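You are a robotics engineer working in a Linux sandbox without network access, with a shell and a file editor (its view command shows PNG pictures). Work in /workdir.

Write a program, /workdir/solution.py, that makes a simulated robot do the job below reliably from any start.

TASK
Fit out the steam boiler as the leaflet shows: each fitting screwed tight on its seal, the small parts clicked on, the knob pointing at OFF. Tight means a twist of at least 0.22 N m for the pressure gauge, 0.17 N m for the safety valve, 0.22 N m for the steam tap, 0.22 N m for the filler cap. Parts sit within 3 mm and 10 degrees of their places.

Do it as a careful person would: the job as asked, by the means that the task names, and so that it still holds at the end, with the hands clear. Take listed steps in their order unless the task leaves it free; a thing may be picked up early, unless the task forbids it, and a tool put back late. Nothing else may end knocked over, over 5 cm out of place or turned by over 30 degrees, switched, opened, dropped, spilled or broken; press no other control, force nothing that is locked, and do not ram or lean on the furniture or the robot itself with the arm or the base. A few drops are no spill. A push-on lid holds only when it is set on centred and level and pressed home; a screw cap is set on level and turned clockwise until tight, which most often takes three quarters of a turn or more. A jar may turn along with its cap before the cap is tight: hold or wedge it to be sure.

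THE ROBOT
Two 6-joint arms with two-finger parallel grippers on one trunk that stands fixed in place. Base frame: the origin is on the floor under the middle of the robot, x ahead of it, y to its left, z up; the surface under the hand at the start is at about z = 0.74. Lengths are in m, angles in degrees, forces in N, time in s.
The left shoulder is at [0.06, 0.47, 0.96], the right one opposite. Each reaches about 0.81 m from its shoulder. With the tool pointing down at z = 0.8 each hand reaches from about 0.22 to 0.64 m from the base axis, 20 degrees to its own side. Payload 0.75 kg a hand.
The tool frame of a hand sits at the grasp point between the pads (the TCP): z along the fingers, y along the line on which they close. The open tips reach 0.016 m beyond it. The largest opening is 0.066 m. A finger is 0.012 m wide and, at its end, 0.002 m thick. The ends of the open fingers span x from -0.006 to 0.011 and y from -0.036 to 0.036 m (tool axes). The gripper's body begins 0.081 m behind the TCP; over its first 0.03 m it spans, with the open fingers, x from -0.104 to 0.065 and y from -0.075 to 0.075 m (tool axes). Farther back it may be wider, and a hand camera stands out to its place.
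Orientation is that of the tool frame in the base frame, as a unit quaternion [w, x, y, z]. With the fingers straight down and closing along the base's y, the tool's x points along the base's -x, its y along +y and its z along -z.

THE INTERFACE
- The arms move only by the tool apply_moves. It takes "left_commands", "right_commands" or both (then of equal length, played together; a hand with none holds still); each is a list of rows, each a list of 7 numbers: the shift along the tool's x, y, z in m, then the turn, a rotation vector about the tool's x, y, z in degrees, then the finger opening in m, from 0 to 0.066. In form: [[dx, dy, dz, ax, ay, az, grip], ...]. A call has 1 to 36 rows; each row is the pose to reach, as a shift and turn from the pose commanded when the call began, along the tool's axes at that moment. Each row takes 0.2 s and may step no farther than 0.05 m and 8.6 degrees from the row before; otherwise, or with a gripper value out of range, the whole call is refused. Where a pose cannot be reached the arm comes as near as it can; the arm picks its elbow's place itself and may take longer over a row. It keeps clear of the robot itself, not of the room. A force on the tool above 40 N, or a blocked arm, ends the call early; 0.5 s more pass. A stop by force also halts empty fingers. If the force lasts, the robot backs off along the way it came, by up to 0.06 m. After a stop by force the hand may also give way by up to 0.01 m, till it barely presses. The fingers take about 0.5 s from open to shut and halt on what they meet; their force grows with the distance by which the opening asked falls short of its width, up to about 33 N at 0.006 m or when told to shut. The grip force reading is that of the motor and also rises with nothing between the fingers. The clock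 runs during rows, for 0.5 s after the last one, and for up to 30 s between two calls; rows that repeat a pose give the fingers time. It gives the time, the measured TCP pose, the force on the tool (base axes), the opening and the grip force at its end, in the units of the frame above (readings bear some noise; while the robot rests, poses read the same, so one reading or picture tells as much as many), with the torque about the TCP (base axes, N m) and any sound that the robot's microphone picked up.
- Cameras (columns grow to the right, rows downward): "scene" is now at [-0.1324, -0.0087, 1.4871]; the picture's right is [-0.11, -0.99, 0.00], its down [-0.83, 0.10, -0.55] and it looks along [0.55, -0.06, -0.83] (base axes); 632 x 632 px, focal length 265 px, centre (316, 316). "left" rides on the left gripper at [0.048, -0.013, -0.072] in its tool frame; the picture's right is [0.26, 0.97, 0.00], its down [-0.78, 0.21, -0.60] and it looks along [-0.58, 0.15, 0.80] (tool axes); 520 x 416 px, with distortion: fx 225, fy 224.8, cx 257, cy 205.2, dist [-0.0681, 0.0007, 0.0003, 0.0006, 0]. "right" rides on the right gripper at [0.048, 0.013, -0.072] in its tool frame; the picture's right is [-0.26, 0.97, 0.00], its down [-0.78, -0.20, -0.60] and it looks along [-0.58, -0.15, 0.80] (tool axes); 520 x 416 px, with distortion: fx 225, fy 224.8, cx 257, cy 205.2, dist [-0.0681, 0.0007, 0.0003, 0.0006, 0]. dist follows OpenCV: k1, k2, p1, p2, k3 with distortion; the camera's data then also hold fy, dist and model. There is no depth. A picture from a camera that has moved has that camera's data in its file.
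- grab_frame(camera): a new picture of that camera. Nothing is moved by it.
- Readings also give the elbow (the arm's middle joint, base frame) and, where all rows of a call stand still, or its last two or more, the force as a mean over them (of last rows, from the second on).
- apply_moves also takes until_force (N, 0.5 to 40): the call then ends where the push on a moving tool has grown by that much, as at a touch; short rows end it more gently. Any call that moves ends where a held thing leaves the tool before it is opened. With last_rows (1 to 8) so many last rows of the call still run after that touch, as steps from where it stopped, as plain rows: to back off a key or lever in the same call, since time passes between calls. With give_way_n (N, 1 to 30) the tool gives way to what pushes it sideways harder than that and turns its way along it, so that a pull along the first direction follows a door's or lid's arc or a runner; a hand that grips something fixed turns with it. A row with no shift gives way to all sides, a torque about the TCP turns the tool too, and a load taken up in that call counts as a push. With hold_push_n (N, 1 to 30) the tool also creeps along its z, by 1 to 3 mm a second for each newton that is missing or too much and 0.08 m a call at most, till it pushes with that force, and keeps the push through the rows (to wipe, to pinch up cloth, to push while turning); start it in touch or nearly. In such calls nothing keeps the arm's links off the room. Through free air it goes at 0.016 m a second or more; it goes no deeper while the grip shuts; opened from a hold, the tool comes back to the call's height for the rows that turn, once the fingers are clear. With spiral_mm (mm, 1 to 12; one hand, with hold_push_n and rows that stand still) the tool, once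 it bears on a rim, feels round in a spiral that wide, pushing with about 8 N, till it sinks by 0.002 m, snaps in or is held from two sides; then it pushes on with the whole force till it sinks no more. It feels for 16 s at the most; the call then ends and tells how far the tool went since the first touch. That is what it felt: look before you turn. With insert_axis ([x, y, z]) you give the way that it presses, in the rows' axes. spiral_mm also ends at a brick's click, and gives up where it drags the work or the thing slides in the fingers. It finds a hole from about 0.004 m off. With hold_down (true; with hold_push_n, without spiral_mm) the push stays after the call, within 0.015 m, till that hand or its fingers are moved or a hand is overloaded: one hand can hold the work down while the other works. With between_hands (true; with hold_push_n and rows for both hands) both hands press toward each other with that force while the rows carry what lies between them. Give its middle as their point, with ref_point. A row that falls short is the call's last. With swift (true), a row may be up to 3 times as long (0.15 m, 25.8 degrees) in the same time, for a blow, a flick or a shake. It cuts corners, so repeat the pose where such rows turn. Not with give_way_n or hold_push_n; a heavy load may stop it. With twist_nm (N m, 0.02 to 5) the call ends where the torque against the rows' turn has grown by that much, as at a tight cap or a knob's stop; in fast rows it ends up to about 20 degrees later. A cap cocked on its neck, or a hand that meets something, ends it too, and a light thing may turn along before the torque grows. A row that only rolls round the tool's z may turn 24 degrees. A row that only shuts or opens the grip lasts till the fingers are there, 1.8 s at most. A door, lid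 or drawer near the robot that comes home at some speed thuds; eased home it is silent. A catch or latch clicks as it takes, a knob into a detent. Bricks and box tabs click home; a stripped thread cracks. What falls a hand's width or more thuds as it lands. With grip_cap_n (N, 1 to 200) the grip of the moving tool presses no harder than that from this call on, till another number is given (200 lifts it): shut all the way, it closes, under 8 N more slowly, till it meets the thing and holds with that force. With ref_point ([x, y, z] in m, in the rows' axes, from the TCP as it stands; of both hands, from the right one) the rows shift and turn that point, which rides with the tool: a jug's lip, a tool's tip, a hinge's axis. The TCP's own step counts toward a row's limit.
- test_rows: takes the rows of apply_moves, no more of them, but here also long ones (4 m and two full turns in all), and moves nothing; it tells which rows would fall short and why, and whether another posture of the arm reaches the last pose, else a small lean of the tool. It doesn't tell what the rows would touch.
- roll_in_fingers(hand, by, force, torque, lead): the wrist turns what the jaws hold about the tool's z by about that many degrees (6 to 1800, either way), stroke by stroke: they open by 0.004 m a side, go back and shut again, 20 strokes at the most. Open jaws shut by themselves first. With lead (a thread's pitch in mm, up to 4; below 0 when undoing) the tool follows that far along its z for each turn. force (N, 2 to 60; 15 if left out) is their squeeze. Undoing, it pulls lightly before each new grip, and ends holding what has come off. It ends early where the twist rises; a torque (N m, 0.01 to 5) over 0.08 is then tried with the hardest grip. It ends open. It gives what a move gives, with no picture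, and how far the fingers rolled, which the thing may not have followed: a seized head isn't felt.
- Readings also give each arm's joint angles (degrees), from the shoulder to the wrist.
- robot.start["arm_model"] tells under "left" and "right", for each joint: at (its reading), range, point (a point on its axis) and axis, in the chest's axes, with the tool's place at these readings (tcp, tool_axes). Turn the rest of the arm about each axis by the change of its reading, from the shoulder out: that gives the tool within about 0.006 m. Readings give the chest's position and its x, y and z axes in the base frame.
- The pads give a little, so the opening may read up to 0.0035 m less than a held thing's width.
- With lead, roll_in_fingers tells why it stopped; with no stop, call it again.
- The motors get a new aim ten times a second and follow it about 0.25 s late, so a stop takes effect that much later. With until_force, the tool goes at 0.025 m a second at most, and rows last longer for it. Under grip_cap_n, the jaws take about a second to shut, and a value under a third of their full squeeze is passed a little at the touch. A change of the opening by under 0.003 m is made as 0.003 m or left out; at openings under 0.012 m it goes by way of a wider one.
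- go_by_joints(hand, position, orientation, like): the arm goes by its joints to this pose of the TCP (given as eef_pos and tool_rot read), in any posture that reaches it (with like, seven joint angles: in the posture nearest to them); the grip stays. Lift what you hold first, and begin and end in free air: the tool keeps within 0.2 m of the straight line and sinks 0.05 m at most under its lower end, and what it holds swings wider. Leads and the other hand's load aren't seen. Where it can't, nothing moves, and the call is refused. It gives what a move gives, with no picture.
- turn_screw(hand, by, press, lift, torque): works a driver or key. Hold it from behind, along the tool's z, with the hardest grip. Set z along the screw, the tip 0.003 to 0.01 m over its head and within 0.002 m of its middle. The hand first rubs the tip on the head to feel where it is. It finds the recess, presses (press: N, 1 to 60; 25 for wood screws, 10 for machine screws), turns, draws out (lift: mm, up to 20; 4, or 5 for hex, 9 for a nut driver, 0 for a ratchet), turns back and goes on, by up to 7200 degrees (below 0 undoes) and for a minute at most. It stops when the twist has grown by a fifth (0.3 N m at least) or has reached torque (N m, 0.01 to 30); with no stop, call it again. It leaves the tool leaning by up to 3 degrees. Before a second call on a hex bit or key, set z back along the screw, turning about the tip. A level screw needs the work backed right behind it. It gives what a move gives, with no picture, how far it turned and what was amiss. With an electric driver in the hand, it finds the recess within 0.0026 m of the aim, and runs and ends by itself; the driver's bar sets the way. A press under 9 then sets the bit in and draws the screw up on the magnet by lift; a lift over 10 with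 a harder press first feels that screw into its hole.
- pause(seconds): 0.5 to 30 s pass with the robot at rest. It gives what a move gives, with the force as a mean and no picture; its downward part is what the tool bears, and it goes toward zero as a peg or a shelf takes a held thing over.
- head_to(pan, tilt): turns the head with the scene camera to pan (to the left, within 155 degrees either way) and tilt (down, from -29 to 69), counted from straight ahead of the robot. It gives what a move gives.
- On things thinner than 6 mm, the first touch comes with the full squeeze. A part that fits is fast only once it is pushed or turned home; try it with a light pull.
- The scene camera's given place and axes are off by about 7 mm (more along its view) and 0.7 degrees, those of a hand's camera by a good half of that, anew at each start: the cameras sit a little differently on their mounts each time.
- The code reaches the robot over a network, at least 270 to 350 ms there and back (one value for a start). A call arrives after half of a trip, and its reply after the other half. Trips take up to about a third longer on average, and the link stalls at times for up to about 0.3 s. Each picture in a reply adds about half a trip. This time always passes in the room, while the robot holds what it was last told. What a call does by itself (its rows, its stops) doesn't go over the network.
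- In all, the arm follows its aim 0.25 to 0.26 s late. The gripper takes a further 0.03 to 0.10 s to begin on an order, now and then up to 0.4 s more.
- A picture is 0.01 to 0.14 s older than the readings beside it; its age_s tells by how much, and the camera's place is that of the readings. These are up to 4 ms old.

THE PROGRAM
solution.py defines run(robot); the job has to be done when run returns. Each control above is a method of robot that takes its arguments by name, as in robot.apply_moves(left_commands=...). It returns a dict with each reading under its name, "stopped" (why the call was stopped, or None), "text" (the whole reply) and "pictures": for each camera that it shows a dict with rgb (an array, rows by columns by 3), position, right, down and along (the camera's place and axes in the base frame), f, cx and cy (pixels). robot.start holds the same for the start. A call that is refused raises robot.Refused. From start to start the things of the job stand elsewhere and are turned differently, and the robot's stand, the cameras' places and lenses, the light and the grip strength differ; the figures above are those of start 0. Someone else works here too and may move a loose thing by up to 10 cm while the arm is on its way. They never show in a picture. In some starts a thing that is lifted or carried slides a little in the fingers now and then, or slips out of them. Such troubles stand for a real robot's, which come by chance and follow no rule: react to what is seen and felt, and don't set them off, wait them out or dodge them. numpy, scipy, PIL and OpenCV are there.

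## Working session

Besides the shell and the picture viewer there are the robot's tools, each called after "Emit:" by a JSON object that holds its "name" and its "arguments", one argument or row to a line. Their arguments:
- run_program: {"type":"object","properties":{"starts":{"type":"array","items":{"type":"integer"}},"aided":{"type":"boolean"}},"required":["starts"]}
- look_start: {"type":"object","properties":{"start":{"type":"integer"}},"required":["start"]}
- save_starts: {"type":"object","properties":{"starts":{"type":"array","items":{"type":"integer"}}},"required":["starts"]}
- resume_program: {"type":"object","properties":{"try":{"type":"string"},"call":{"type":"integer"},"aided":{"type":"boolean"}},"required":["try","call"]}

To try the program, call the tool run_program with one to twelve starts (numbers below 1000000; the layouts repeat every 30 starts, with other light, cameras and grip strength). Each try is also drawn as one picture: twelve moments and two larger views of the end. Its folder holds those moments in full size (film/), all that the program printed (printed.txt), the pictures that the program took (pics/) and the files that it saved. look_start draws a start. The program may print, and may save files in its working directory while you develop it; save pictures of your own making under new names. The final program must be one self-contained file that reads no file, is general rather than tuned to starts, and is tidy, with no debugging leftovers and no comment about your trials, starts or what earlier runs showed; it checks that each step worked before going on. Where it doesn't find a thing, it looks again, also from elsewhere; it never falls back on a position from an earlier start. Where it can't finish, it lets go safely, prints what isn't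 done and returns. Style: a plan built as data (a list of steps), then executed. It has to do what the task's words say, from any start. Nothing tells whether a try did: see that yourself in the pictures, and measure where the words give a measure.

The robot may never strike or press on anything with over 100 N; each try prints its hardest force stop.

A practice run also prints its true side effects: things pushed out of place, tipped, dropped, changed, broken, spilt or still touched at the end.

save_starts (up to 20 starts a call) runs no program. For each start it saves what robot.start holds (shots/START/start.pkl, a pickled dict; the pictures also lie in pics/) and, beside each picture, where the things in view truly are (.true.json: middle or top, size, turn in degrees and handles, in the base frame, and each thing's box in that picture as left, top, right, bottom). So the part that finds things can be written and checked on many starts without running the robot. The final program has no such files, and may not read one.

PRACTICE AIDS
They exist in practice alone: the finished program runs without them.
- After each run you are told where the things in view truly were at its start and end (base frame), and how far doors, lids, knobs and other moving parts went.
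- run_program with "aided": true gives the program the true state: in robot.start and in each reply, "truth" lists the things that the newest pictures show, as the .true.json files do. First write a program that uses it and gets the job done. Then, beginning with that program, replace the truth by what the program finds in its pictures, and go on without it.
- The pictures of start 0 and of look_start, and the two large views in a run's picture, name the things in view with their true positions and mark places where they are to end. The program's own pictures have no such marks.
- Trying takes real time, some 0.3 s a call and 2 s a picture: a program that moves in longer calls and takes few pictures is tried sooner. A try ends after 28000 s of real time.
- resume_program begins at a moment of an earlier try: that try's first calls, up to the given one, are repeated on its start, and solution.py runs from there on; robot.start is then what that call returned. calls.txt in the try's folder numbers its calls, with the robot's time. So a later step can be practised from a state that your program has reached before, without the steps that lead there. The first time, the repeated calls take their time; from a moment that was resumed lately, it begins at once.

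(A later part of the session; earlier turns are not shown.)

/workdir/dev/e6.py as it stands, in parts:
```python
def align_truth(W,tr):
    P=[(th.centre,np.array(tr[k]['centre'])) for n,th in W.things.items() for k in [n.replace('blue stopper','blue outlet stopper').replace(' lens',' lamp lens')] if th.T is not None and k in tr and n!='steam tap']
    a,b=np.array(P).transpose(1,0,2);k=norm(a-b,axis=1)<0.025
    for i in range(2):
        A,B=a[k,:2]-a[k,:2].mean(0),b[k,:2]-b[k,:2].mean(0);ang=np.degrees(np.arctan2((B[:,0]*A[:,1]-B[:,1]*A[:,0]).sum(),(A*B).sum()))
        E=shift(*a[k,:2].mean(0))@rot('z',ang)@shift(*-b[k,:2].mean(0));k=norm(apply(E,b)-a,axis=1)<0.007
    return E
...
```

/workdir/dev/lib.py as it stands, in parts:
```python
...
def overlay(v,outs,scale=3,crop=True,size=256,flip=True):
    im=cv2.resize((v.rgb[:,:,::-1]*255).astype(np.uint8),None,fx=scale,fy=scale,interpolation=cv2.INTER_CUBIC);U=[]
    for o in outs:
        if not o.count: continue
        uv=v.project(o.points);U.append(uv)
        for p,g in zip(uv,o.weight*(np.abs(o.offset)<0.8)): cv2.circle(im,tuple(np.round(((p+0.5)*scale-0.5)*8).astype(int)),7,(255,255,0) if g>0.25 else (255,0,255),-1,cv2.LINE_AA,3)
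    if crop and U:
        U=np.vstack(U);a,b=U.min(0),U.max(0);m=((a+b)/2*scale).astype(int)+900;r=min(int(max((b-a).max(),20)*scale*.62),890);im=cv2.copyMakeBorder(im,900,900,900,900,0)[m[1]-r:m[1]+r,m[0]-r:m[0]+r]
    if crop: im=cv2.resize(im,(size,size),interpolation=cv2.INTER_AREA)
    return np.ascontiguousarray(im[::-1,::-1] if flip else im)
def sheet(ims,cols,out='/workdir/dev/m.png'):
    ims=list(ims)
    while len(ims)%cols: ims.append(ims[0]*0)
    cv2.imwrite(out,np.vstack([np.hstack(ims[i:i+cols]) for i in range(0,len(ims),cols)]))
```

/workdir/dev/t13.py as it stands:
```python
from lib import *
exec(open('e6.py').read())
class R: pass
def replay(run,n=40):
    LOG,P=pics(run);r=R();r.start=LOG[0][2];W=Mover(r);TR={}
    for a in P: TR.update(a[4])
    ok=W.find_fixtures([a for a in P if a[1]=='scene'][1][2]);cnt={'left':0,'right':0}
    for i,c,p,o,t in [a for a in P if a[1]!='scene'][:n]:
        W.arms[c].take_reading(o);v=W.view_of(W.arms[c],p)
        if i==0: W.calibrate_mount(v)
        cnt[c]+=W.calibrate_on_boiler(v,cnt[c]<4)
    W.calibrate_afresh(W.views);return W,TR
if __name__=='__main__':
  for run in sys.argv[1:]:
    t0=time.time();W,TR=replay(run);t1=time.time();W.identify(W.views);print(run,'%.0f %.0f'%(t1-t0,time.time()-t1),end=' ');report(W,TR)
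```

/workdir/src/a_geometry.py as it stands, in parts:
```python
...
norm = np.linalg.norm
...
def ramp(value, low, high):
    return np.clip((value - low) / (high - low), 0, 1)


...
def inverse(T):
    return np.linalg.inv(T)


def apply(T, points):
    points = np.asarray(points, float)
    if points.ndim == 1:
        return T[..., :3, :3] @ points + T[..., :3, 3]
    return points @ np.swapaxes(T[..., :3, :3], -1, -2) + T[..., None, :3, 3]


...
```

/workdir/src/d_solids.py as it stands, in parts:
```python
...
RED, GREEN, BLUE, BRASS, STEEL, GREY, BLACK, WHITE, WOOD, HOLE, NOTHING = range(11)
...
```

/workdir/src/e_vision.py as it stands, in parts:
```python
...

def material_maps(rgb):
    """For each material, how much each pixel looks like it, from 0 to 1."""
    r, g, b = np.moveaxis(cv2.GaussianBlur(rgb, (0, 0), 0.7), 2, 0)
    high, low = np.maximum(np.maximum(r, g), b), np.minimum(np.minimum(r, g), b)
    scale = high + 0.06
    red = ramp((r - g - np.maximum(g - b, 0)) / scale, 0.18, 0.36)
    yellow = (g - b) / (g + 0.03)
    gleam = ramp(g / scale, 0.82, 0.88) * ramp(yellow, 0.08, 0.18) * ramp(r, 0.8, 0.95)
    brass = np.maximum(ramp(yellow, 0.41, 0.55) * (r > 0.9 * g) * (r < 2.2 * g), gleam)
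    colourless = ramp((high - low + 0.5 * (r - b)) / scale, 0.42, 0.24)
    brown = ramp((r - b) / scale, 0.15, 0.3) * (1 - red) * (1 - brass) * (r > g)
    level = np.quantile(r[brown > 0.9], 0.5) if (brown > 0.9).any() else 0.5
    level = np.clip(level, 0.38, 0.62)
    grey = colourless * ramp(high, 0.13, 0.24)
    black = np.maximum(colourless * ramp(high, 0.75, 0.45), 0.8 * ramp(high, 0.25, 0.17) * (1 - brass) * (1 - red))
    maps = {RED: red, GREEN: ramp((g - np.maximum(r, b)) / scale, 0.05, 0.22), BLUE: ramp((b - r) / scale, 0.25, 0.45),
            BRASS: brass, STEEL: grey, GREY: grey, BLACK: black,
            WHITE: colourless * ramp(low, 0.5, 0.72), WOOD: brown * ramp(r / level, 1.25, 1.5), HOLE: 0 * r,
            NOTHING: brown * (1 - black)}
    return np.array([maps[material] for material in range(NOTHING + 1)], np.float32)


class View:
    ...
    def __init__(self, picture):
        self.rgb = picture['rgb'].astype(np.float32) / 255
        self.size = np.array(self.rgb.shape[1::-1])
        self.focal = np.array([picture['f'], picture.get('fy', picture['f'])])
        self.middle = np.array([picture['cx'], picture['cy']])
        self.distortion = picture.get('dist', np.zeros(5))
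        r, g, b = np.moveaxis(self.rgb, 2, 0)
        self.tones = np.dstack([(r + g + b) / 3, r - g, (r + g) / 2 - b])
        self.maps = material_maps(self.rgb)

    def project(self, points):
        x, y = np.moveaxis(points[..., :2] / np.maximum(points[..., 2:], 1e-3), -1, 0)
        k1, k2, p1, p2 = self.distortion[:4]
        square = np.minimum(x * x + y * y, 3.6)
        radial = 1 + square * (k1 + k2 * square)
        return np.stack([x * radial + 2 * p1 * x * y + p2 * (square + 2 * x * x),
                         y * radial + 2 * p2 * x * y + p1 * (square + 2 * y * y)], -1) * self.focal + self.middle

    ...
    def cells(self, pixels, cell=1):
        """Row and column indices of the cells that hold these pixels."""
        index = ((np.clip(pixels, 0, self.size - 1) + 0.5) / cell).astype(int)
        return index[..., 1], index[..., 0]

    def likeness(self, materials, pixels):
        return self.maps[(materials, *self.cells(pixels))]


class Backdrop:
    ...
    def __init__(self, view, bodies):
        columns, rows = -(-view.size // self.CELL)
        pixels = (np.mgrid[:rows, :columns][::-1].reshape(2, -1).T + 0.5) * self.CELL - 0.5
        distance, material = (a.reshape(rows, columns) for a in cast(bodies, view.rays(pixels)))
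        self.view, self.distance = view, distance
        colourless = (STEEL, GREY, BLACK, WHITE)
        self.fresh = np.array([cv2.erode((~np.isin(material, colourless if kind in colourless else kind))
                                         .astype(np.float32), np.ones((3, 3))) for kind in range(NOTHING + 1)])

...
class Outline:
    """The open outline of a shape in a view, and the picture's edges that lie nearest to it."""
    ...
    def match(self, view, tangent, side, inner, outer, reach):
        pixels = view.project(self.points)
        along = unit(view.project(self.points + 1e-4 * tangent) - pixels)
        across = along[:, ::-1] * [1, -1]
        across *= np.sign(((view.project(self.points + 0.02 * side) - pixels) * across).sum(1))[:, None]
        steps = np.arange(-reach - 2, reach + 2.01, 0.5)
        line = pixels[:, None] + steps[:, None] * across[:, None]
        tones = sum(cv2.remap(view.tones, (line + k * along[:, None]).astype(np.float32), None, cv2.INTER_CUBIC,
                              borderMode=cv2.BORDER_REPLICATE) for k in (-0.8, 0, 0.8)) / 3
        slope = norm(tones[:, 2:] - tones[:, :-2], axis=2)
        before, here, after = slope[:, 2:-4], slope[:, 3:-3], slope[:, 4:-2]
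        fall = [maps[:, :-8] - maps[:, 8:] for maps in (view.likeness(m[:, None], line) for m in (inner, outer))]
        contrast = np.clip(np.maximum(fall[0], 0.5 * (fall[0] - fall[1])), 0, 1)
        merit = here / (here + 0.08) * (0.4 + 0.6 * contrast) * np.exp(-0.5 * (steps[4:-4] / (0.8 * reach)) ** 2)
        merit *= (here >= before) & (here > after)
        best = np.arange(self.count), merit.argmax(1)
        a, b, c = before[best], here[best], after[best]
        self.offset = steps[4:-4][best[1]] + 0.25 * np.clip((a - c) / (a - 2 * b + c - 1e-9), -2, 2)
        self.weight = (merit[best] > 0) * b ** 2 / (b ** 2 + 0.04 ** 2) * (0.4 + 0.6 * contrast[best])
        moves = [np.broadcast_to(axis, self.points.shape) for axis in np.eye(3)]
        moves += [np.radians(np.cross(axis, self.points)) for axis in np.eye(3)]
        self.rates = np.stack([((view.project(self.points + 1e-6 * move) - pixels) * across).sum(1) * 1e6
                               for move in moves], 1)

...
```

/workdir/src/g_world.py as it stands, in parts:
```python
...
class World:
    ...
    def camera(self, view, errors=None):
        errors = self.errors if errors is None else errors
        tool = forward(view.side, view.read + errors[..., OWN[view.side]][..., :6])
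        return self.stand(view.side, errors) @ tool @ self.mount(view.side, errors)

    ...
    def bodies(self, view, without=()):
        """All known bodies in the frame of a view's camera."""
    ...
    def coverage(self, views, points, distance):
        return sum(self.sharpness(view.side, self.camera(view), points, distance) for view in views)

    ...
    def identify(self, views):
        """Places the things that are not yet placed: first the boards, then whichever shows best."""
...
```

Emit:
{"name": "run_program", "arguments": {
  "starts": [0,1,2,3,4,5,6,7,8,9,10,11],
  "aided": true
}}

```text
start 0: the program ran to its end; ended at 136 s after 49 calls; force stops 0; side effects: none; picture: runs/012_start0/film.png
truly, at the start (base frame, m): blue seal middle [0.454, 0.379, 0.764], turned -118.0 degrees; red seal middle [0.421, 0.317, 0.764], turned -118.0 degrees; green seal middle [0.52, 0.344, 0.764], turned -118.0 degrees; black seal middle [0.487, 0.282, 0.764], turned -118.0 degrees; strainer middle [0.291, 0.23, 0.759], turned 105.0 degrees; pressure gauge middle [0.568, -0.437, 0.762], turned 49.0 degrees; safety valve middle [0.642, -0.297, 0.753], turned 118.0 degrees; steam tap middle [0.306, -0.402, 0.751], turned 27.0 degrees; filler cap middle [0.57, -0.311, 0.773], turned 96.0 degrees; red handwheel middle [0.374, -0.261, 0.748], turned -95.0 degrees; green lamp lens middle [0.317, -0.006, 0.748], turned -40.0 degrees; heat knob middle [0.69, -0.181, 0.75], turned -176.0 degrees; blue outlet stopper middle [0.388, -0.465, 0.75], turned -123.0 degrees; stopper stand middle [0.305, -0.205, 0.75], turned -90.0 degrees; seal board middle [0.473, 0.329, 0.754], turned -118.0 degrees
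truly, at the end (base frame, m): blue seal middle [0.454, 0.379, 0.764], turned -118.0 degrees; red seal middle [0.421, 0.317, 0.764], turned -118.0 degrees; green seal middle [0.52, 0.344, 0.764], turned -118.0 degrees; black seal middle [0.487, 0.282, 0.764], turned -118.0 degrees; strainer middle [0.291, 0.23, 0.759], turned 105.0 degrees; pressure gauge middle [0.568, -0.437, 0.762], turned 49.0 degrees; safety valve middle [0.642, -0.297, 0.753], turned 118.0 degrees; steam tap middle [0.306, -0.402, 0.751], turned 27.0 degrees; filler cap middle [0.57, -0.311, 0.773], turned 96.0 degrees; red handwheel middle [0.374, -0.261, 0.748], turned -95.0 degrees; red lamp lens middle [0.598, 0.043, 0.748], turned 179.0 degrees; green lamp lens middle [0.317, -0.006, 0.748], turned -40.0 degrees; heat knob middle [0.69, -0.181, 0.75], turned -176.0 degrees; blue outlet stopper middle [0.388, -0.465, 0.75], turned -123.0 degrees; fitting board middle [0.5, -0.305, 0.75], turned -90.0 degrees; stopper stand middle [0.305, -0.205, 0.75], turned -90.0 degrees
sim 135 cpu 51 views 22 med [0.7 0.6 0.9] [('seal board', 'none', True, np.float64(0.42)), ('fitting board', [-26.0, 634.0, -8.0], 0, np.float64(0.82)), ('black seal', 'none', True, np.float64(0.23)), ('filler cap', 'none', True, np.float64(0.28)), ('safety valve', [-5.0, 10.0, -3.0], 2, np.float64(0.49))]

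start 1: the program ran to its end; ended at 139 s after 50 calls; force stops 0; side effects: none; picture: runs/012_start1/film.png
truly, at the start (base frame, m): blue seal middle [0.507, 0.446, 0.764], turned -89.0 degrees; red seal middle [0.509, 0.376, 0.764], turned -89.0 degrees; green seal middle [0.582, 0.448, 0.764], turned -89.0 degrees; black seal middle [0.584, 0.378, 0.764], turned -89.0 degrees; strainer middle [0.413, 0.493, 0.759], turned 38.0 degrees; pressure gauge middle [0.33, -0.059, 0.762], turned 100.0 degrees; safety valve middle [0.553, -0.322, 0.762], turned -156.0 degrees; filler cap middle [0.459, -0.173, 0.763], turned 165.0 degrees; red handwheel middle [0.369, 0.024, 0.748], turned -173.0 degrees; red lamp lens middle [0.399, 0.274, 0.748], turned -76.0 degrees; green lamp lens middle [0.341, 0.134, 0.748], turned -123.0 degrees; heat knob middle [0.592, -0.402, 0.75], turned -164.0 degrees; blue outlet stopper middle [0.361, -0.346, 0.75], turned -136.0 degrees; stopper stand middle [0.355, -0.155, 0.75], turned -90.0 degrees
truly, at the end (base frame, m): blue seal middle [0.507, 0.446, 0.764], turned -89.0 degrees; red seal middle [0.509, 0.376, 0.764], turned -89.0 degrees; green seal middle [0.582, 0.448, 0.764], turned -89.0 degrees; black seal middle [0.584, 0.378, 0.764], turned -89.0 degrees; strainer middle [0.413, 0.493, 0.759], turned 38.0 degrees; pressure gauge middle [0.33, -0.059, 0.762], turned 100.0 degrees; safety valve middle [0.553, -0.322, 0.762], turned -156.0 degrees; steam tap middle [0.631, -0.042, 0.751], turned 135.0 degrees; filler cap middle [0.459, -0.173, 0.763], turned 165.0 degrees; red handwheel middle [0.369, 0.024, 0.748], turned -173.0 degrees; red lamp lens middle [0.399, 0.274, 0.748], turned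 -76.0 degrees; green lamp lens middle [0.341, 0.134, 0.748], turned -123.0 degrees; heat knob middle [0.592, -0.402, 0.75], turned -164.0 degrees; blue outlet stopper middle [0.361, -0.346, 0.75], turned -136.0 degrees; fitting board middle [0.631, -0.261, 0.75], turned -91.0 degrees; stopper stand middle [0.355, -0.155, 0.75], turned -90.0 degrees
sim 138 cpu 48 views 22 med [0.7 0.4 1. ] [('seal board', 'none', True, np.float64(0.41)), ('fitting board', [-71.0, 672.0, -7.0], 2, np.float64(0.74)), ('black seal', 'none', True, np.float64(0.35)), ('steam tap', [1.0, 1.0, -4.0], 2, np.float64(0.5))]

start 2: the program ran to its end; ended at 130 s after 50 calls; force stops 0; side effects: none; picture: runs/012_start2/film.png
truly, at the start (base frame, m): blue seal middle [0.54, 0.315, 0.764], turned -68.0 degrees; red seal middle [0.566, 0.25, 0.764], turned -68.0 degrees; green seal middle [0.61, 0.343, 0.764], turned -68.0 degrees; black seal middle [0.636, 0.278, 0.764], turned -68.0 degrees; strainer middle [0.333, 0.272, 0.759], turned -127.0 degrees; pressure gauge middle [0.337, -0.143, 0.762], turned 113.0 degrees; safety valve middle [0.58, -0.449, 0.763], turned -31.0 degrees; steam tap middle [0.666, -0.078, 0.751], turned -86.0 degrees; filler cap middle [0.606, -0.383, 0.773], turned -116.0 degrees; red handwheel middle [0.528, -0.553, 0.748], turned -112.0 degrees; red lamp lens middle [0.327, 0.062, 0.748], turned -59.0 degrees; green lamp lens middle [0.562, 0.145, 0.748], turned 55.0 degrees; heat knob middle [0.336, -0.434, 0.75], turned 135.0 degrees; blue outlet stopper middle [0.421, -0.275, 0.75], turned 83.0 degrees; stopper stand middle [0.355, -0.255, 0.75], turned -90.0 degrees; fitting board middle [0.577, -0.393, 0.75], turned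 -90.0 degrees
truly, at the end (base frame, m): blue seal middle [0.54, 0.315, 0.764], turned -68.0 degrees; red seal middle [0.566, 0.25, 0.764], turned -68.0 degrees; green seal middle [0.61, 0.343, 0.764], turned -68.0 degrees; black seal middle [0.636, 0.278, 0.764], turned -68.0 degrees; strainer middle [0.333, 0.272, 0.759], turned -127.0 degrees; pressure gauge middle [0.337, -0.143, 0.762], turned 113.0 degrees; safety valve middle [0.58, -0.449, 0.763], turned -31.0 degrees; steam tap middle [0.666, -0.078, 0.751], turned -86.0 degrees; filler cap middle [0.606, -0.383, 0.773], turned -116.0 degrees; red handwheel middle [0.528, -0.553, 0.748], turned -112.0 degrees; red lamp lens middle [0.327, 0.062, 0.748], turned -59.0 degrees; green lamp lens middle [0.562, 0.145, 0.748], turned 55.0 degrees; heat knob middle [0.336, -0.434, 0.75], turned 135.0 degrees; blue outlet stopper middle [0.421, -0.275, 0.75], turned 83.0 degrees; fitting board middle [0.577, -0.393, 0.75], turned -90.0 degrees; stopper stand middle [0.355, -0.255, 0.75], turned -90.0 degrees
sim 130 cpu 53 views 22 med [0.5 0.9 1.3] [('seal board', 'none', True, np.float64(0.14)), ('fitting board', [9.0, 692.0, -7.0], 1, np.float64(0.95)), ('black seal', 'none', True, np.float64(0.37)), ('filler cap', 'none', True, np.float64(0.39)), ('pressure gauge', [-5.0, -2.0, -9.0], 6, np.float64(0.54)), ('green lens', [0.0, 0.0, -1.0], 2, np.float64(0.52))]

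start 3: the program ran to its end; ended at 141 s after 50 calls; force stops 0; side effects: none; picture: runs/012_start3/film.png
truly, at the start (base frame, m): blue seal middle [0.525, 0.285, 0.764], turned -96.0 degrees; red seal middle [0.518, 0.215, 0.764], turned -96.0 degrees; green seal middle [0.6, 0.277, 0.764], turned -96.0 degrees; black seal middle [0.593, 0.207, 0.764], turned -96.0 degrees; strainer middle [0.365, 0.199, 0.759], turned -171.0 degrees; pressure gauge middle [0.68, -0.437, 0.762], turned -82.0 degrees; safety valve middle [0.655, -0.26, 0.753], turned 134.0 degrees; steam tap middle [0.36, -0.508, 0.751], turned -130.0 degrees; filler cap middle [0.564, -0.52, 0.763], turned -152.0 degrees; red handwheel middle [0.466, -0.489, 0.748], turned -86.0 degrees; red lamp lens middle [0.48, 0.364, 0.748], turned 23.0 degrees; green lamp lens middle [0.403, 0.263, 0.748], turned -41.0 degrees; heat knob middle [0.363, -0.137, 0.75], turned -179.0 degrees; blue outlet stopper middle [0.347, 0.147, 0.75], turned 113.0 degrees; stopper stand middle [0.355, -0.255, 0.75], turned -90.0 degrees; fitting board middle [0.537, -0.354, 0.75], turned -99.0 degrees
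truly, at the end (base frame, m): blue seal middle [0.525, 0.285, 0.764], turned -96.0 degrees; red seal middle [0.518, 0.215, 0.764], turned -96.0 degrees; green seal middle [0.6, 0.277, 0.764], turned -96.0 degrees; black seal middle [0.593, 0.207, 0.764], turned -96.0 degrees; strainer middle [0.365, 0.199, 0.759], turned -171.0 degrees; pressure gauge middle [0.68, -0.437, 0.762], turned -82.0 degrees; safety valve middle [0.655, -0.26, 0.753], turned 134.0 degrees; steam tap middle [0.36, -0.508, 0.751], turned -130.0 degrees; filler cap middle [0.564, -0.52, 0.763], turned -152.0 degrees; red handwheel middle [0.466, -0.489, 0.748], turned -86.0 degrees; red lamp lens middle [0.48, 0.364, 0.748], turned 23.0 degrees; green lamp lens middle [0.403, 0.263, 0.748], turned -41.0 degrees; heat knob middle [0.363, -0.137, 0.75], turned -179.0 degrees; blue outlet stopper middle [0.347, 0.147, 0.75], turned 113.0 degrees; fitting board middle [0.537, -0.354, 0.75], turned -99.0 degrees; seal board middle [0.561, 0.246, 0.754], turned -96.0 degrees
sim 141 cpu 58 views 22 med [0.4 1.2 0.9] [('seal board', [-23.0, -595.0, -2.0], 2, np.float64(0.49)), ('fitting board', [26.0, 599.0, -7.0], 1, np.float64(0.91)), ('black seal', 'none', True, np.float64(0.37)), ('pressure gauge', [-1.0, 2.0, 1.0], 1, np.float64(0.5))]

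start 4: the program did not end by itself; ended at 108 s after 48 calls; force stops 0; side effects: none; picture: runs/012_start4/film.png
truly, at the start (base frame, m): blue seal middle [0.508, 0.372, 0.764], turned -58.0 degrees; red seal middle [0.545, 0.313, 0.764], turned -58.0 degrees; green seal middle [0.571, 0.413, 0.764], turned -58.0 degrees; black seal middle [0.609, 0.353, 0.764], turned -58.0 degrees; strainer middle [0.352, 0.346, 0.759], turned 160.0 degrees; safety valve middle [0.307, -0.347, 0.753], turned 113.0 degrees; steam tap middle [0.301, -0.278, 0.751], turned -166.0 degrees; filler cap middle [0.648, -0.114, 0.763], turned 159.0 degrees; red handwheel middle [0.414, -0.27, 0.748], turned 94.0 degrees; green lamp lens middle [0.324, 0.14, 0.748], turned -124.0 degrees; heat knob middle [0.337, -0.037, 0.75], turned -26.0 degrees; blue outlet stopper middle [0.516, -0.12, 0.75], turned -1.0 degrees; stopper stand middle [0.355, -0.155, 0.75], turned -90.0 degrees; fitting board middle [0.55, -0.255, 0.75], turned -90.0 degrees; seal board middle [0.56, 0.364, 0.754], turned -58.0 degrees
truly, at the end (base frame, m): blue seal middle [0.508, 0.372, 0.764], turned -58.0 degrees; red seal middle [0.545, 0.313, 0.764], turned -58.0 degrees; green seal middle [0.571, 0.413, 0.764], turned -58.0 degrees; black seal middle [0.609, 0.353, 0.764], turned -58.0 degrees; strainer middle [0.352, 0.346, 0.759], turned 160.0 degrees; pressure gauge middle [0.621, 0.038, 0.762], turned 136.0 degrees; safety valve middle [0.307, -0.347, 0.753], turned 113.0 degrees; steam tap middle [0.301, -0.278, 0.751], turned -166.0 degrees; filler cap middle [0.648, -0.114, 0.763], turned 159.0 degrees; red handwheel middle [0.414, -0.27, 0.748], turned 94.0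 degrees; red lamp lens middle [0.642, 0.129, 0.748], turned 6.0 degrees; green lamp lens middle [0.324, 0.14, 0.748], turned -124.0 degrees; heat knob middle [0.337, -0.037, 0.75], turned -26.0 degrees; blue outlet stopper middle [0.516, -0.12, 0.75], turned -1.0 degrees; stopper stand middle [0.355, -0.155, 0.75], turned -90.0 degrees; fitting board middle [0.55, -0.255, 0.75], turned -90.0 degrees

start 5: the program did not end by itself; ended at 114 s after 49 calls; force stops 0; side effects: none; picture: runs/012_start5/film.png
truly, at the start (base frame, m): red seal middle [0.475, 0.34, 0.764], turned -101.0 degrees; green seal middle [0.562, 0.394, 0.764], turned -101.0 degrees; black seal middle [0.548, 0.326, 0.764], turned -101.0 degrees; strainer middle [0.343, 0.398, 0.759], turned -115.0 degrees; pressure gauge middle [0.604, -0.074, 0.762], turned -105.0 degrees; safety valve middle [0.354, -0.378, 0.753], turned -91.0 degrees; steam tap middle [0.525, -0.176, 0.751], turned 84.0 degrees; filler cap middle [0.359, -0.439, 0.763], turned -54.0 degrees; red handwheel middle [0.307, -0.246, 0.748], turned 153.0 degrees; red lamp lens middle [0.296, 0.169, 0.748], turned 131.0 degrees; heat knob middle [0.724, -0.22, 0.75], turned 177.0 degrees; blue outlet stopper middle [0.383, -0.137, 0.75], turned 97.0 degrees; stopper stand middle [0.305, -0.155, 0.75], turned -90.0 degrees; fitting board middle [0.439, -0.294, 0.75], turned -81.0 degrees; seal board middle [0.521, 0.367, 0.754], turned -101.0 degrees
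truly, at the end (base frame, m): red seal middle [0.475, 0.34, 0.764], turned -101.0 degrees; green seal middle [0.562, 0.394, 0.764], turned -101.0 degrees; black seal middle [0.548, 0.326, 0.764], turned -101.0 degrees; strainer middle [0.343, 0.398, 0.759], turned -115.0 degrees; pressure gauge middle [0.604, -0.074, 0.762], turned -105.0 degrees; safety valve middle [0.354, -0.378, 0.753], turned -91.0 degrees; steam tap middle [0.525, -0.176, 0.751], turned 84.0 degrees; filler cap middle [0.359, -0.439, 0.763], turned -54.0 degrees; red handwheel middle [0.307, -0.246, 0.748], turned 153.0 degrees; red lamp lens middle [0.296, 0.169, 0.748], turned 131.0 degrees; green lamp lens middle [0.558, 0.152, 0.748], turned 33.0 degrees; heat knob middle [0.724, -0.22, 0.75], turned 177.0 degrees; blue outlet stopper middle [0.383, -0.137, 0.75], turned 97.0 degrees; fitting board middle [0.439, -0.294, 0.75], turned -81.0 degrees; seal board middle [0.521, 0.367, 0.754], turned -101.0 degrees

start 6: the program ran to its end; ended at 116 s after 46 calls; force stops 0; side effects: none; picture: runs/012_start6/film.png
truly, at the start (base frame, m): blue seal middle [0.369, 0.36, 0.764], turned -82.0 degrees; red seal middle [0.379, 0.291, 0.764], turned -82.0 degrees; green seal middle [0.444, 0.371, 0.764], turned -82.0 degrees; black seal middle [0.453, 0.301, 0.764], turned -82.0 degrees; strainer middle [0.544, 0.359, 0.759], turned 143.0 degrees; pressure gauge middle [0.355, -0.367, 0.762], turned 95.0 degrees; safety valve middle [0.306, -0.061, 0.753], turned -47.0 degrees; steam tap middle [0.54, -0.257, 0.751], turned -2.0 degrees; filler cap middle [0.491, -0.14, 0.765], turned -169.0 degrees; red handwheel middle [0.359, -0.097, 0.748], turned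 -2.0 degrees; green lamp lens middle [0.337, 0.102, 0.748], turned 2.0 degrees; heat knob middle [0.454, -0.316, 0.75], turned -66.0 degrees; blue outlet stopper middle [0.436, -0.208, 0.75], turned -48.0 degrees; stopper stand middle [0.355, -0.155, 0.75], turned -90.0 degrees; seal board middle [0.414, 0.331, 0.754], turned -82.0 degrees; fitting board middle [0.635, -0.299, 0.75], turned -116.0 degrees
truly, at the end (base frame, m): blue seal middle [0.369, 0.36, 0.764], turned -82.0 degrees; red seal middle [0.379, 0.291, 0.764], turned -82.0 degrees; green seal middle [0.444, 0.371, 0.764], turned -82.0 degrees; black seal middle [0.453, 0.301, 0.764], turned -82.0 degrees; strainer middle [0.544, 0.359, 0.759], turned 143.0 degrees; pressure gauge middle [0.355, -0.367, 0.762], turned 95.0 degrees; safety valve middle [0.306, -0.061, 0.753], turned -47.0 degrees; steam tap middle [0.54, -0.257, 0.751], turned -2.0 degrees; filler cap middle [0.491, -0.14, 0.765], turned -169.0 degrees; red handwheel middle [0.359, -0.097, 0.748], turned -2.0 degrees; red lamp lens middle [0.606, 0.454, 0.748], turned 83.0 degrees; green lamp lens middle [0.337, 0.102, 0.748], turned 2.0 degrees; heat knob middle [0.454, -0.316, 0.75], turned -66.0 degrees; blue outlet stopper middle [0.436, -0.208, 0.75], turned -48.0 degrees; seal board middle [0.414, 0.331, 0.754], turned -82.0 degrees; fitting board middle [0.635, -0.299, 0.75], turned -116.0 degrees
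sim 115 cpu 52 views 22 med [0.4 1.  1.1] [('black seal', 'none', True, np.float64(0.36)), ('pressure gauge', [2.0, 2.0, -2.0], 6, np.float64(0.52))]

start 7: the program did not end by itself; ended at 134 s after 51 calls; force stops 0; side effects: none; picture: runs/012_start7/film.png
truly, at the start (base frame, m): blue seal middle [0.441, 0.448, 0.764], turned -54.0 degrees; red seal middle [0.482, 0.391, 0.764], turned -54.0 degrees; green seal middle [0.502, 0.492, 0.764], turned -54.0 degrees; black seal middle [0.543, 0.435, 0.764], turned -54.0 degrees; strainer middle [0.309, 0.444, 0.759], turned -17.0 degrees; pressure gauge middle [0.49, -0.227, 0.772], turned 36.0 degrees; safety valve middle [0.326, 0.063, 0.753], turned -97.0 degrees; steam tap middle [0.277, -0.228, 0.751], turned 92.0 degrees; filler cap middle [0.64, -0.113, 0.763], turned -146.0 degrees; red handwheel middle [0.393, -0.296, 0.748], turned -108.0 degrees; green lamp lens middle [0.572, 0.279, 0.748], turned -122.0 degrees; heat knob middle [0.275, -0.036, 0.75], turned -177.0 degrees; blue outlet stopper middle [0.47, -0.334, 0.75], turned -109.0 degrees; stopper stand middle [0.305, -0.105, 0.75], turned -90.0 degrees; fitting board middle [0.484, -0.169, 0.75], turned -90.0 degrees
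truly, at the end (base frame, m): green seal middle [0.502, 0.492, 0.764], turned -54.0 degrees; black seal middle [0.543, 0.435, 0.764], turned -54.0 degrees; strainer middle [0.309, 0.444, 0.759], turned -17.0 degrees; pressure gauge middle [0.49, -0.227, 0.772], turned 36.0 degrees; safety valve middle [0.326, 0.063, 0.753], turned -97.0 degrees; steam tap middle [0.277, -0.228, 0.751], turned 92.0 degrees; filler cap middle [0.64, -0.113, 0.763], turned -146.0 degrees; red handwheel middle [0.393, -0.296, 0.748], turned -108.0 degrees; red lamp lens middle [0.601, 0.075, 0.748], turned 77.0 degrees; green lamp lens middle [0.572, 0.279, 0.748], turned -122.0 degrees; heat knob middle [0.275, -0.036, 0.75], turned -177.0 degrees; blue outlet stopper middle [0.47, -0.334, 0.75], turned -109.0 degrees; seal board middle [0.494, 0.443, 0.754], turned -54.0 degrees; fitting board middle [0.484, -0.169, 0.75], turned -90.0 degrees

start 8: the program ran to its end; ended at 124 s after 48 calls; force stops 0; side effects: none; picture: runs/012_start8/film.png
truly, at the start (base frame, m): blue seal middle [0.461, 0.338, 0.764], turned -113.0 degrees; red seal middle [0.434, 0.274, 0.764], turned -113.0 degrees; green seal middle [0.53, 0.309, 0.764], turned -113.0 degrees; black seal middle [0.503, 0.245, 0.764], turned -113.0 degrees; strainer middle [0.337, 0.265, 0.759], turned -64.0 degrees; pressure gauge middle [0.551, -0.24, 0.762], turned 22.0 degrees; safety valve middle [0.395, -0.407, 0.753], turned -116.0 degrees; steam tap middle [0.416, -0.492, 0.751], turned -12.0 degrees; filler cap middle [0.597, -0.401, 0.769], turned 41.0 degrees; red handwheel middle [0.309, -0.34, 0.748], turned -155.0 degrees; red lamp lens middle [0.276, -0.067, 0.748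], turned -156.0 degrees; green lamp lens middle [0.323, 0.325, 0.748], turned 58.0 degrees; heat knob middle [0.376, -0.296, 0.75], turned -114.0 degrees; blue outlet stopper middle [0.481, -0.502, 0.75], turned 137.0 degrees; seal board middle [0.484, 0.291, 0.754], turned -113.0 degrees; stopper stand middle [0.305, -0.255, 0.75], turned -90.0 degrees
truly, at the end (base frame, m): red seal middle [0.434, 0.274, 0.764], turned -113.0 degrees; green seal middle [0.53, 0.309, 0.764], turned -113.0 degrees; black seal middle [0.503, 0.245, 0.764], turned -113.0 degrees; strainer middle [0.337, 0.265, 0.759], turned -64.0 degrees; pressure gauge middle [0.551, -0.24, 0.762], turned 22.0 degrees; safety valve middle [0.395, -0.407, 0.753], turned -116.0 degrees; steam tap middle [0.416, -0.492, 0.751], turned -12.0 degrees; filler cap middle [0.597, -0.401, 0.769], turned 41.0 degrees; red handwheel middle [0.309, -0.34, 0.748], turned -155.0 degrees; red lamp lens middle [0.276, -0.067, 0.748], turned -156.0 degrees; green lamp lens middle [0.323, 0.325, 0.748], turned 58.0 degrees; heat knob middle [0.376, -0.296, 0.75], turned -114.0 degrees; blue outlet stopper middle [0.481, -0.502, 0.75], turned 137.0 degrees; fitting board middle [0.5, -0.355, 0.75], turned -90.0 degrees; seal board middle [0.484, 0.291, 0.754], turned -113.0 degrees; stopper stand middle [0.305, -0.255, 0.75], turned -90.0 degrees
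sim 123 cpu 46 views 23 med [0.6 0.6 1.9] [('black seal', 'none', True, np.float64(0.35)), ('filler cap', [1.0, 1.0, -5.0], -4, np.float64(0.52)), ('pressure gauge', [3.0, 1.0, -4.0], 12, np.float64(0.49))]

start 9: the program ran to its end; ended at 136 s after 50 calls; force stops 0; side effects: none; picture: runs/012_start9/film.png
truly, at the start (base frame, m): blue seal middle [0.546, 0.442, 0.764], turned -107.0 degrees; red seal middle [0.525, 0.375, 0.764], turned -107.0 degrees; green seal middle [0.618, 0.42, 0.764], turned -107.0 degrees; black seal middle [0.597, 0.353, 0.764], turned -107.0 degrees; strainer middle [0.372, 0.312, 0.759], turned 167.0 degrees; pressure gauge middle [0.661, -0.211, 0.762], turned -45.0 degrees; safety valve middle [0.371, -0.292, 0.753], turned 14.0 degrees; steam tap middle [0.643, -0.147, 0.751], turned -45.0 degrees; filler cap middle [0.45, -0.418, 0.763], turned -107.0 degrees; red handwheel middle [0.421, -0.223, 0.748], turned 87.0 degrees; red lamp lens middle [0.307, 0.256, 0.748], turned 25.0 degrees; green lamp lens middle [0.352, 0.105, 0.748], turned -60.0 degrees; heat knob middle [0.636, -0.382, 0.75], turned -34.0 degrees; blue outlet stopper middle [0.379, -0.095, 0.75], turned -140.0 degrees; stopper stand middle [0.355, -0.155, 0.75], turned -90.0 degrees; fitting board middle [0.55, -0.255, 0.75], turned -90.0 degrees
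truly, at the end (base frame, m): blue seal middle [0.546, 0.442, 0.764], turned -107.0 degrees; red seal middle [0.525, 0.375, 0.764], turned -107.0 degrees; green seal middle [0.618, 0.42, 0.764], turned -107.0 degrees; black seal middle [0.597, 0.353, 0.764], turned -107.0 degrees; strainer middle [0.372, 0.312, 0.759], turned 167.0 degrees; pressure gauge middle [0.661, -0.211, 0.762], turned -45.0 degrees; safety valve middle [0.371, -0.292, 0.753], turned 14.0 degrees; steam tap middle [0.643, -0.147, 0.751], turned -45.0 degrees; filler cap middle [0.45, -0.418, 0.763], turned -107.0 degrees; red handwheel middle [0.421, -0.223, 0.748], turned 87.0 degrees; red lamp lens middle [0.307, 0.256, 0.748], turned 25.0 degrees; green lamp lens middle [0.352, 0.105, 0.748], turned -60.0 degrees; heat knob middle [0.636, -0.382, 0.75], turned -34.0 degrees; blue outlet stopper middle [0.379, -0.095, 0.75], turned -140.0 degrees; fitting board middle [0.55, -0.255, 0.75], turned -90.0 degrees; seal board middle [0.574, 0.397, 0.754], turned -107.0 degrees
sim 135 cpu 53 views 23 med [0.7 0.8 2. ] [('black seal', [-1.0, -2.0, 2.0], 5, np.float64(0.46)), ('pressure gauge', [2.0, 1.0, -3.0], 1, np.float64(0.48))]

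start 10: the program ran to its end; ended at 138 s after 52 calls; force stops 0; side effects: none; picture: runs/012_start10/film.png
truly, at the start (base frame, m): red seal middle [0.502, 0.353, 0.764], turned -61.0 degrees; green seal middle [0.534, 0.45, 0.764], turned -61.0 degrees; black seal middle [0.568, 0.389, 0.764], turned -61.0 degrees; strainer middle [0.369, 0.337, 0.759], turned -24.0 degrees; pressure gauge middle [0.592, 0.012, 0.762], turned -103.0 degrees; safety valve middle [0.572, -0.233, 0.752], turned 31.0 degrees; steam tap middle [0.469, -0.135, 0.751], turned -77.0 degrees; filler cap middle [0.573, -0.137, 0.763], turned 34.0 degrees; red handwheel middle [0.374, -0.155, 0.748], turned 66.0 degrees; green lamp lens middle [0.27, 0.321, 0.748], turned -57.0 degrees; heat knob middle [0.311, -0.331, 0.75], turned -123.0 degrees; blue outlet stopper middle [0.301, -0.256, 0.75], turned -141.0 degrees; stopper stand middle [0.305, -0.155, 0.75], turned -90.0 degrees; fitting board middle [0.476, -0.292, 0.75], turned -78.0 degrees
truly, at the end (base frame, m): green seal middle [0.534, 0.45, 0.764], turned -61.0 degrees; black seal middle [0.568, 0.389, 0.764], turned -61.0 degrees; strainer middle [0.369, 0.337, 0.759], turned -24.0 degrees; pressure gauge middle [0.592, 0.012, 0.762], turned -103.0 degrees; safety valve middle [0.572, -0.233, 0.752], turned 31.0 degrees; steam tap middle [0.469, -0.135, 0.751], turned -77.0 degrees; filler cap middle [0.573, -0.137, 0.763], turned 34.0 degrees; red handwheel middle [0.374, -0.155, 0.748], turned 66.0 degrees; red lamp lens middle [0.597, 0.178, 0.748], turned 93.0 degrees; green lamp lens middle [0.27, 0.321, 0.748], turned -57.0 degrees; heat knob middle [0.311, -0.331, 0.75], turned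 -123.0 degrees; blue outlet stopper middle [0.301, -0.256, 0.75], turned -141.0 degrees; fitting board middle [0.476, -0.292, 0.75], turned -78.0 degrees; leaflet middle [0.754, 0.072, 0.873], turned -87.0 degrees; stopper stand middle [0.305, -0.155, 0.75], turned -90.0 degrees; seal board middle [0.52, 0.403, 0.754], turned -61.0 degrees
sim 138 cpu 54 views 24 med [0.3 1.1 1.6] [('black seal', 'none', True, np.float64(0.38)), ('filler cap', [-0.0, 1.0, -5.0], 6, np.float64(0.61)), ('pressure gauge', 'none', True, np.float64(0.44))]

start 11: the program ran to its end; ended at 125 s after 50 calls; force stops 0; side effects: none; picture: runs/012_start11/film.png
truly, at the start (base frame, m): blue seal middle [0.332, 0.28, 0.764], turned -68.0 degrees; red seal middle [0.358, 0.215, 0.764], turned -68.0 degrees; green seal middle [0.401, 0.308, 0.764], turned -68.0 degrees; black seal middle [0.428, 0.243, 0.764], turned -68.0 degrees; strainer middle [0.606, 0.095, 0.759], turned -137.0 degrees; pressure gauge middle [0.291, -0.201, 0.762], turned 163.0 degrees; safety valve middle [0.649, -0.309, 0.752], turned 117.0 degrees; steam tap middle [0.602, -0.11, 0.751], turned 167.0 degrees; filler cap middle [0.499, -0.331, 0.773], turned -127.0 degrees; red handwheel middle [0.298, -0.054, 0.748], turned -152.0 degrees; red lamp lens middle [0.329, 0.086, 0.748], turned -66.0 degrees; green lamp lens middle [0.287, 0.066, 0.748], turned 62.0 degrees; heat knob middle [0.33, -0.369, 0.75], turned -18.0 degrees; blue outlet stopper middle [0.318, -0.441, 0.75], turned -138.0 degrees; stopper stand middle [0.305, -0.305, 0.75], turned -90.0 degrees; fitting board middle [0.488, -0.421, 0.75], turned -67.0 degrees
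truly, at the end (base frame, m): blue seal middle [0.332, 0.28, 0.764], turned -68.0 degrees; red seal middle [0.358, 0.215, 0.764], turned -68.0 degrees; green seal middle [0.401, 0.308, 0.764], turned -68.0 degrees; black seal middle [0.428, 0.243, 0.764], turned -68.0 degrees; strainer middle [0.606, 0.095, 0.759], turned -137.0 degrees; pressure gauge middle [0.291, -0.201, 0.762], turned 163.0 degrees; safety valve middle [0.649, -0.309, 0.752], turned 117.0 degrees; steam tap middle [0.602, -0.11, 0.751], turned 167.0 degrees; filler cap middle [0.499, -0.331, 0.773], turned -127.0 degrees; red handwheel middle [0.298, -0.054, 0.748], turned -152.0 degrees; red lamp lens middle [0.329, 0.086, 0.748], turned -66.0 degrees; green lamp lens middle [0.287, 0.066, 0.748], turned 62.0 degrees; heat knob middle [0.33, -0.369, 0.75], turned -18.0 degrees; blue outlet stopper middle [0.318, -0.441, 0.75], turned -138.0 degrees; fitting board middle [0.488, -0.421, 0.75], turned -67.0 degrees; leaflet middle [0.768, -0.091, 0.873], turned -88.0 degrees
sim 124 cpu 51 views 23 med [0.6 1.  1.8] [('green seal', [2.0, 1.0, 5.0], 12, np.float64(0.87)), ('pressure gauge', [1.0, 2.0, -3.0], 1, np.float64(0.48)), ('safety valve', [-10.0, -5.0, -2.0], -1, np.float64(0.52)), ('steam tap', [-1.0, 1.0, -2.0], 0, np.float64(0.55))]
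```

```bash
cd /workdir; free -m; cat /sys/fs/cgroup/memory.max /sys/fs/cgroup/memory.peak /sys/fs/cgroup/memory.events /sys/fs/cgroup/cpu.max 2>&1; nproc; for s in 4 5 7 6; do ls -la --time-style=full-iso runs/012_start$s | awk '{print $7,$9,$5}' | tr '\n' ';'; echo; cat runs/012_start$s/printed.txt | tail -3; tail -2 runs/012_start$s/calls.txt; ls -la --time-style=full-iso runs/012_start$s/pics | tail -1; done; dmesg 2>/dev/null | tail -5; df -h /workdir | tail -1
```

```text
               total        used        free      shared  buff/cache   available
Mem:            3984         261        3819          13          55        3723
Swap:              0           0           0
cat: /sys/fs/cgroup/memory.max: No such file or directory
cat: /sys/fs/cgroup/memory.peak: No such file or directory
cat: /sys/fs/cgroup/memory.events: No such file or directory
cat: /sys/fs/cgroup/cpu.max: No such file or directory
2
  ;03:28:11.025744182 . 4096;03:24:48.013736762 .. 4096;00:00:00.000000000 calls.txt 1030;03:28:10.669744169 film 4096;00:00:00.000000000 film.png 950791;03:26:18.009003757 pics 4096;03:24:06.132732467 printed.txt 0;03:24:05.830525595 solution.py 67208;
47 107.4 s apply_moves
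48 107.7 s grab_frame
-rw-r--r-- 1 agent agent 279052 1970-01-01 00:00:00.000000000 +0000 062_right.png
  ;03:27:47.905743337 . 4096;03:24:48.013736762 .. 4096;00:00:00.000000000 calls.txt 1055;03:27:47.809743333 film 4096;00:00:00.000000000 film.png 966497;03:26:11.598818899 pics 4096;03:24:04.969735188 printed.txt 0;03:24:04.690077513 solution.py 67208;
48 110.1 s grab_frame
49 113.8 s apply_moves
-rw-r--r-- 1 agent agent 292316 1970-01-01 00:00:00.000000000 +0000 062_right.png
  ;03:30:24.129749046 . 4096;03:24:48.013736762 .. 4096;00:00:00.000000000 calls.txt 1103;03:30:23.753749033 film 4096;00:00:00.000000000 film.png 939792;03:30:16.237748758 pics 4096;03:24:06.023223554 printed.txt 0;03:24:05.736880241 solution.py 67208;
50 133.4 s apply_moves
51 133.7 s grab_frame
-rw-r--r-- 1 agent agent 240630 1970-01-01 00:00:00.000000000 +0000 068_right.png
  ;03:32:00.485752568 . 4096;03:24:48.013736762 .. 4096;00:00:00.000000000 calls.txt 989;03:31:59.905752547 film 4096;00:00:00.000000000 film.png 946584;03:31:52.737752285 log.pkl 233522;03:30:16.237748758 pics 4096;03:31:52.721752284 printed.txt 150;03:24:26.602329497 solution.py 67208;03:31:52.719541426 truth.pkl 2637;
sim 115 cpu 52 views 22 med [0.4 1.  1.1] [('black seal', 'none', True, np.float64(0.36)), ('pressure gauge', [2.0, 2.0, -2.0], 6, np.float64(0.52))]
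45 115.3 s apply_moves
46 115.6 s grab_frame
-rw-r--r-- 1 agent agent 280071 1970-01-01 00:00:00.000000000 +0000 060_right.png
/dev/vda        252G  1.8G   80G   3% /
```

```bash
cd /workdir; python3 - <<'E'
s=open('src/e_vision.py').read()
s=s.replace('''    """For each material, how much each pixel looks like it, from 0 to 1."""
    r, g, b = np.moveaxis(cv2.GaussianBlur(rgb, (0, 0), 0.7), 2, 0)
''','''    """For each material, how much each pixel looks like it, from 0 to 255."""
    r, g, b = cv2.split(cv2.GaussianBlur(rgb.astype(np.float32) / 255, (0, 0), 0.7))
''')
s=s.replace("    return np.array([maps[material] for material in range(NOTHING + 1)], np.float32)","    return np.array([(maps[material] * 255).astype(np.uint8) for material in range(NOTHING + 1)])")
s=s.replace("self.rgb = picture['rgb'].astype(np.float32) / 255","self.rgb = np.ascontiguousarray(picture['rgb'], np.uint8)")
s=s.replace('''        r, g, b = np.moveaxis(self.rgb, 2, 0)
        self.tones = np.dstack([(r + g + b) / 3, r - g, (r + g) / 2 - b])
''','')
s=s.replace("return self.maps[(materials, *self.cells(pixels))]","return self.maps[(materials, *self.cells(pixels))] / 255")
s=s.replace('''        tones = sum(cv2.remap(view.tones, (line + k * along[:, None]).astype(np.float32), None, cv2.INTER_CUBIC,
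                              borderMode=cv2.BORDER_REPLICATE) for k in (-0.8, 0, 0.8)) / 3
''','''        tones = sum(cv2.remap(view.rgb, (line + k * along[:, None]).astype(np.float32), None, cv2.INTER_CUBIC,
                              borderMode=cv2.BORDER_REPLICATE) / 765 for k in (-0.8, 0, 0.8)) @ TONES.T
''')
s=s.replace("def material_maps","TONES = np.array([(1 / 3, 1 / 3, 1 / 3), (1, -1, 0), (0.5, 0.5, -1)])\n\n\ndef material_maps")
s=s.replace(".astype(np.float32), np.ones((3, 3))) for kind",".astype(np.uint8), np.ones((3, 3))) for kind")
s=s.replace('''    black = np.maximum(colourless * ramp(high, 0.75, 0.45), 0.8 * ramp(high, 0.25, 0.17) * (1 - brass) * (1 - red))
''','''    dark = np.maximum(ramp(high, 0.27, 0.17), ramp(high / cv2.blur(scale, (15, 15)), 0.72, 0.52))
    black = np.maximum(colourless * ramp(high, 0.75, 0.45), 0.8 * dark * (1 - brass) * (1 - red))
''')
open('src/e_vision.py','w').write(s)
s=open('dev/lib.py').read().replace("(v.rgb[:,:,::-1]*255).astype(np.uint8)","v.rgb[:,:,::-1].copy()");open('dev/lib.py','w').write("import os;os.environ['OMP_NUM_THREADS']=os.environ['OPENBLAS_NUM_THREADS']='1'\n"+s)
E
cd dev; cat > t16.py <<'E'
from t13 import *
ims=[]
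for st,names in ((0,['filler cap','safety valve']),(2,['filler cap','pressure gauge']),(10,['pressure gauge','black seal']),(11,['safety valve','steam tap']),(9,['fitting board','strainer'])):
    W,TR=replay('012_start%d'%st);W.identify(W.views);E=align_truth(W,TR)
    for n in names:
        th=W.things[n];c=apply(E,np.array(TR[n]['centre']));sh=[W.coverage([v],c[None],.1)[0] for v in W.views];V=[W.views[i] for i in np.argsort(sh)[::-1][:3]]
        print(st,n,round(th.merit,2),TR[n]['tilt'],np.sort(sh)[::-1][:3])
        for v in V:
            u=v.project(apply(inverse(W.camera(v)),c));r=int(th.shape.radius*225/norm(W.camera(v)[:3,3]-c)*1.5);k=260/(2*r)
            im=cv2.warpAffine(v.rgb[:,:,::-1],np.array([[k,0,130-k*u[0]],[0,k,130-k*u[1]]]),(260,260),flags=cv2.INTER_CUBIC)
            if th.T is not None:
                o=Outline(v,th.shape,inverse(W.camera(v))@th.T,W.bodies(v,[th]),2)
                if o.count:
                    for p,g in zip(v.project(o.points),o.weight*(np.abs(o.offset)<.8)): cv2.circle(im,tuple(((p-u)*k+130).round().astype(int)),1,(255,255,0) if g>.25 else (255,0,255),-1)
            ims.append(im[::-1,::-1])
sheet([cv2.resize(i,(230,230),interpolation=cv2.INTER_AREA) for i in ims],6)
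E
time python3 t16.py
```

```text
0 filler cap 0.53 0 [0.33 0.13 0.12]
0 safety valve 0.49 89 [0.09 0.03 0.03]
2 filler cap 0.7 0 [0.12 0.11 0.07]
2 pressure gauge 0.54 0 [0.1  0.09 0.08]
10 pressure gauge 0.44 0 [0.09 0.03 0.02]
10 black seal 0.6 0 [0.24 0.15 0.09]
11 safety valve 0.53 90 [0.12 0.09 0.06]
11 steam tap 0.37 95 [0.09 0.08 0.08]
9 fitting board 0.81 0 [0.06 0.05 0.05]
9 strainer 0.69 0 [0.12 0.07 0.06]
real	2m19.514s
user	2m18.961s
sys	0m0.400s
```

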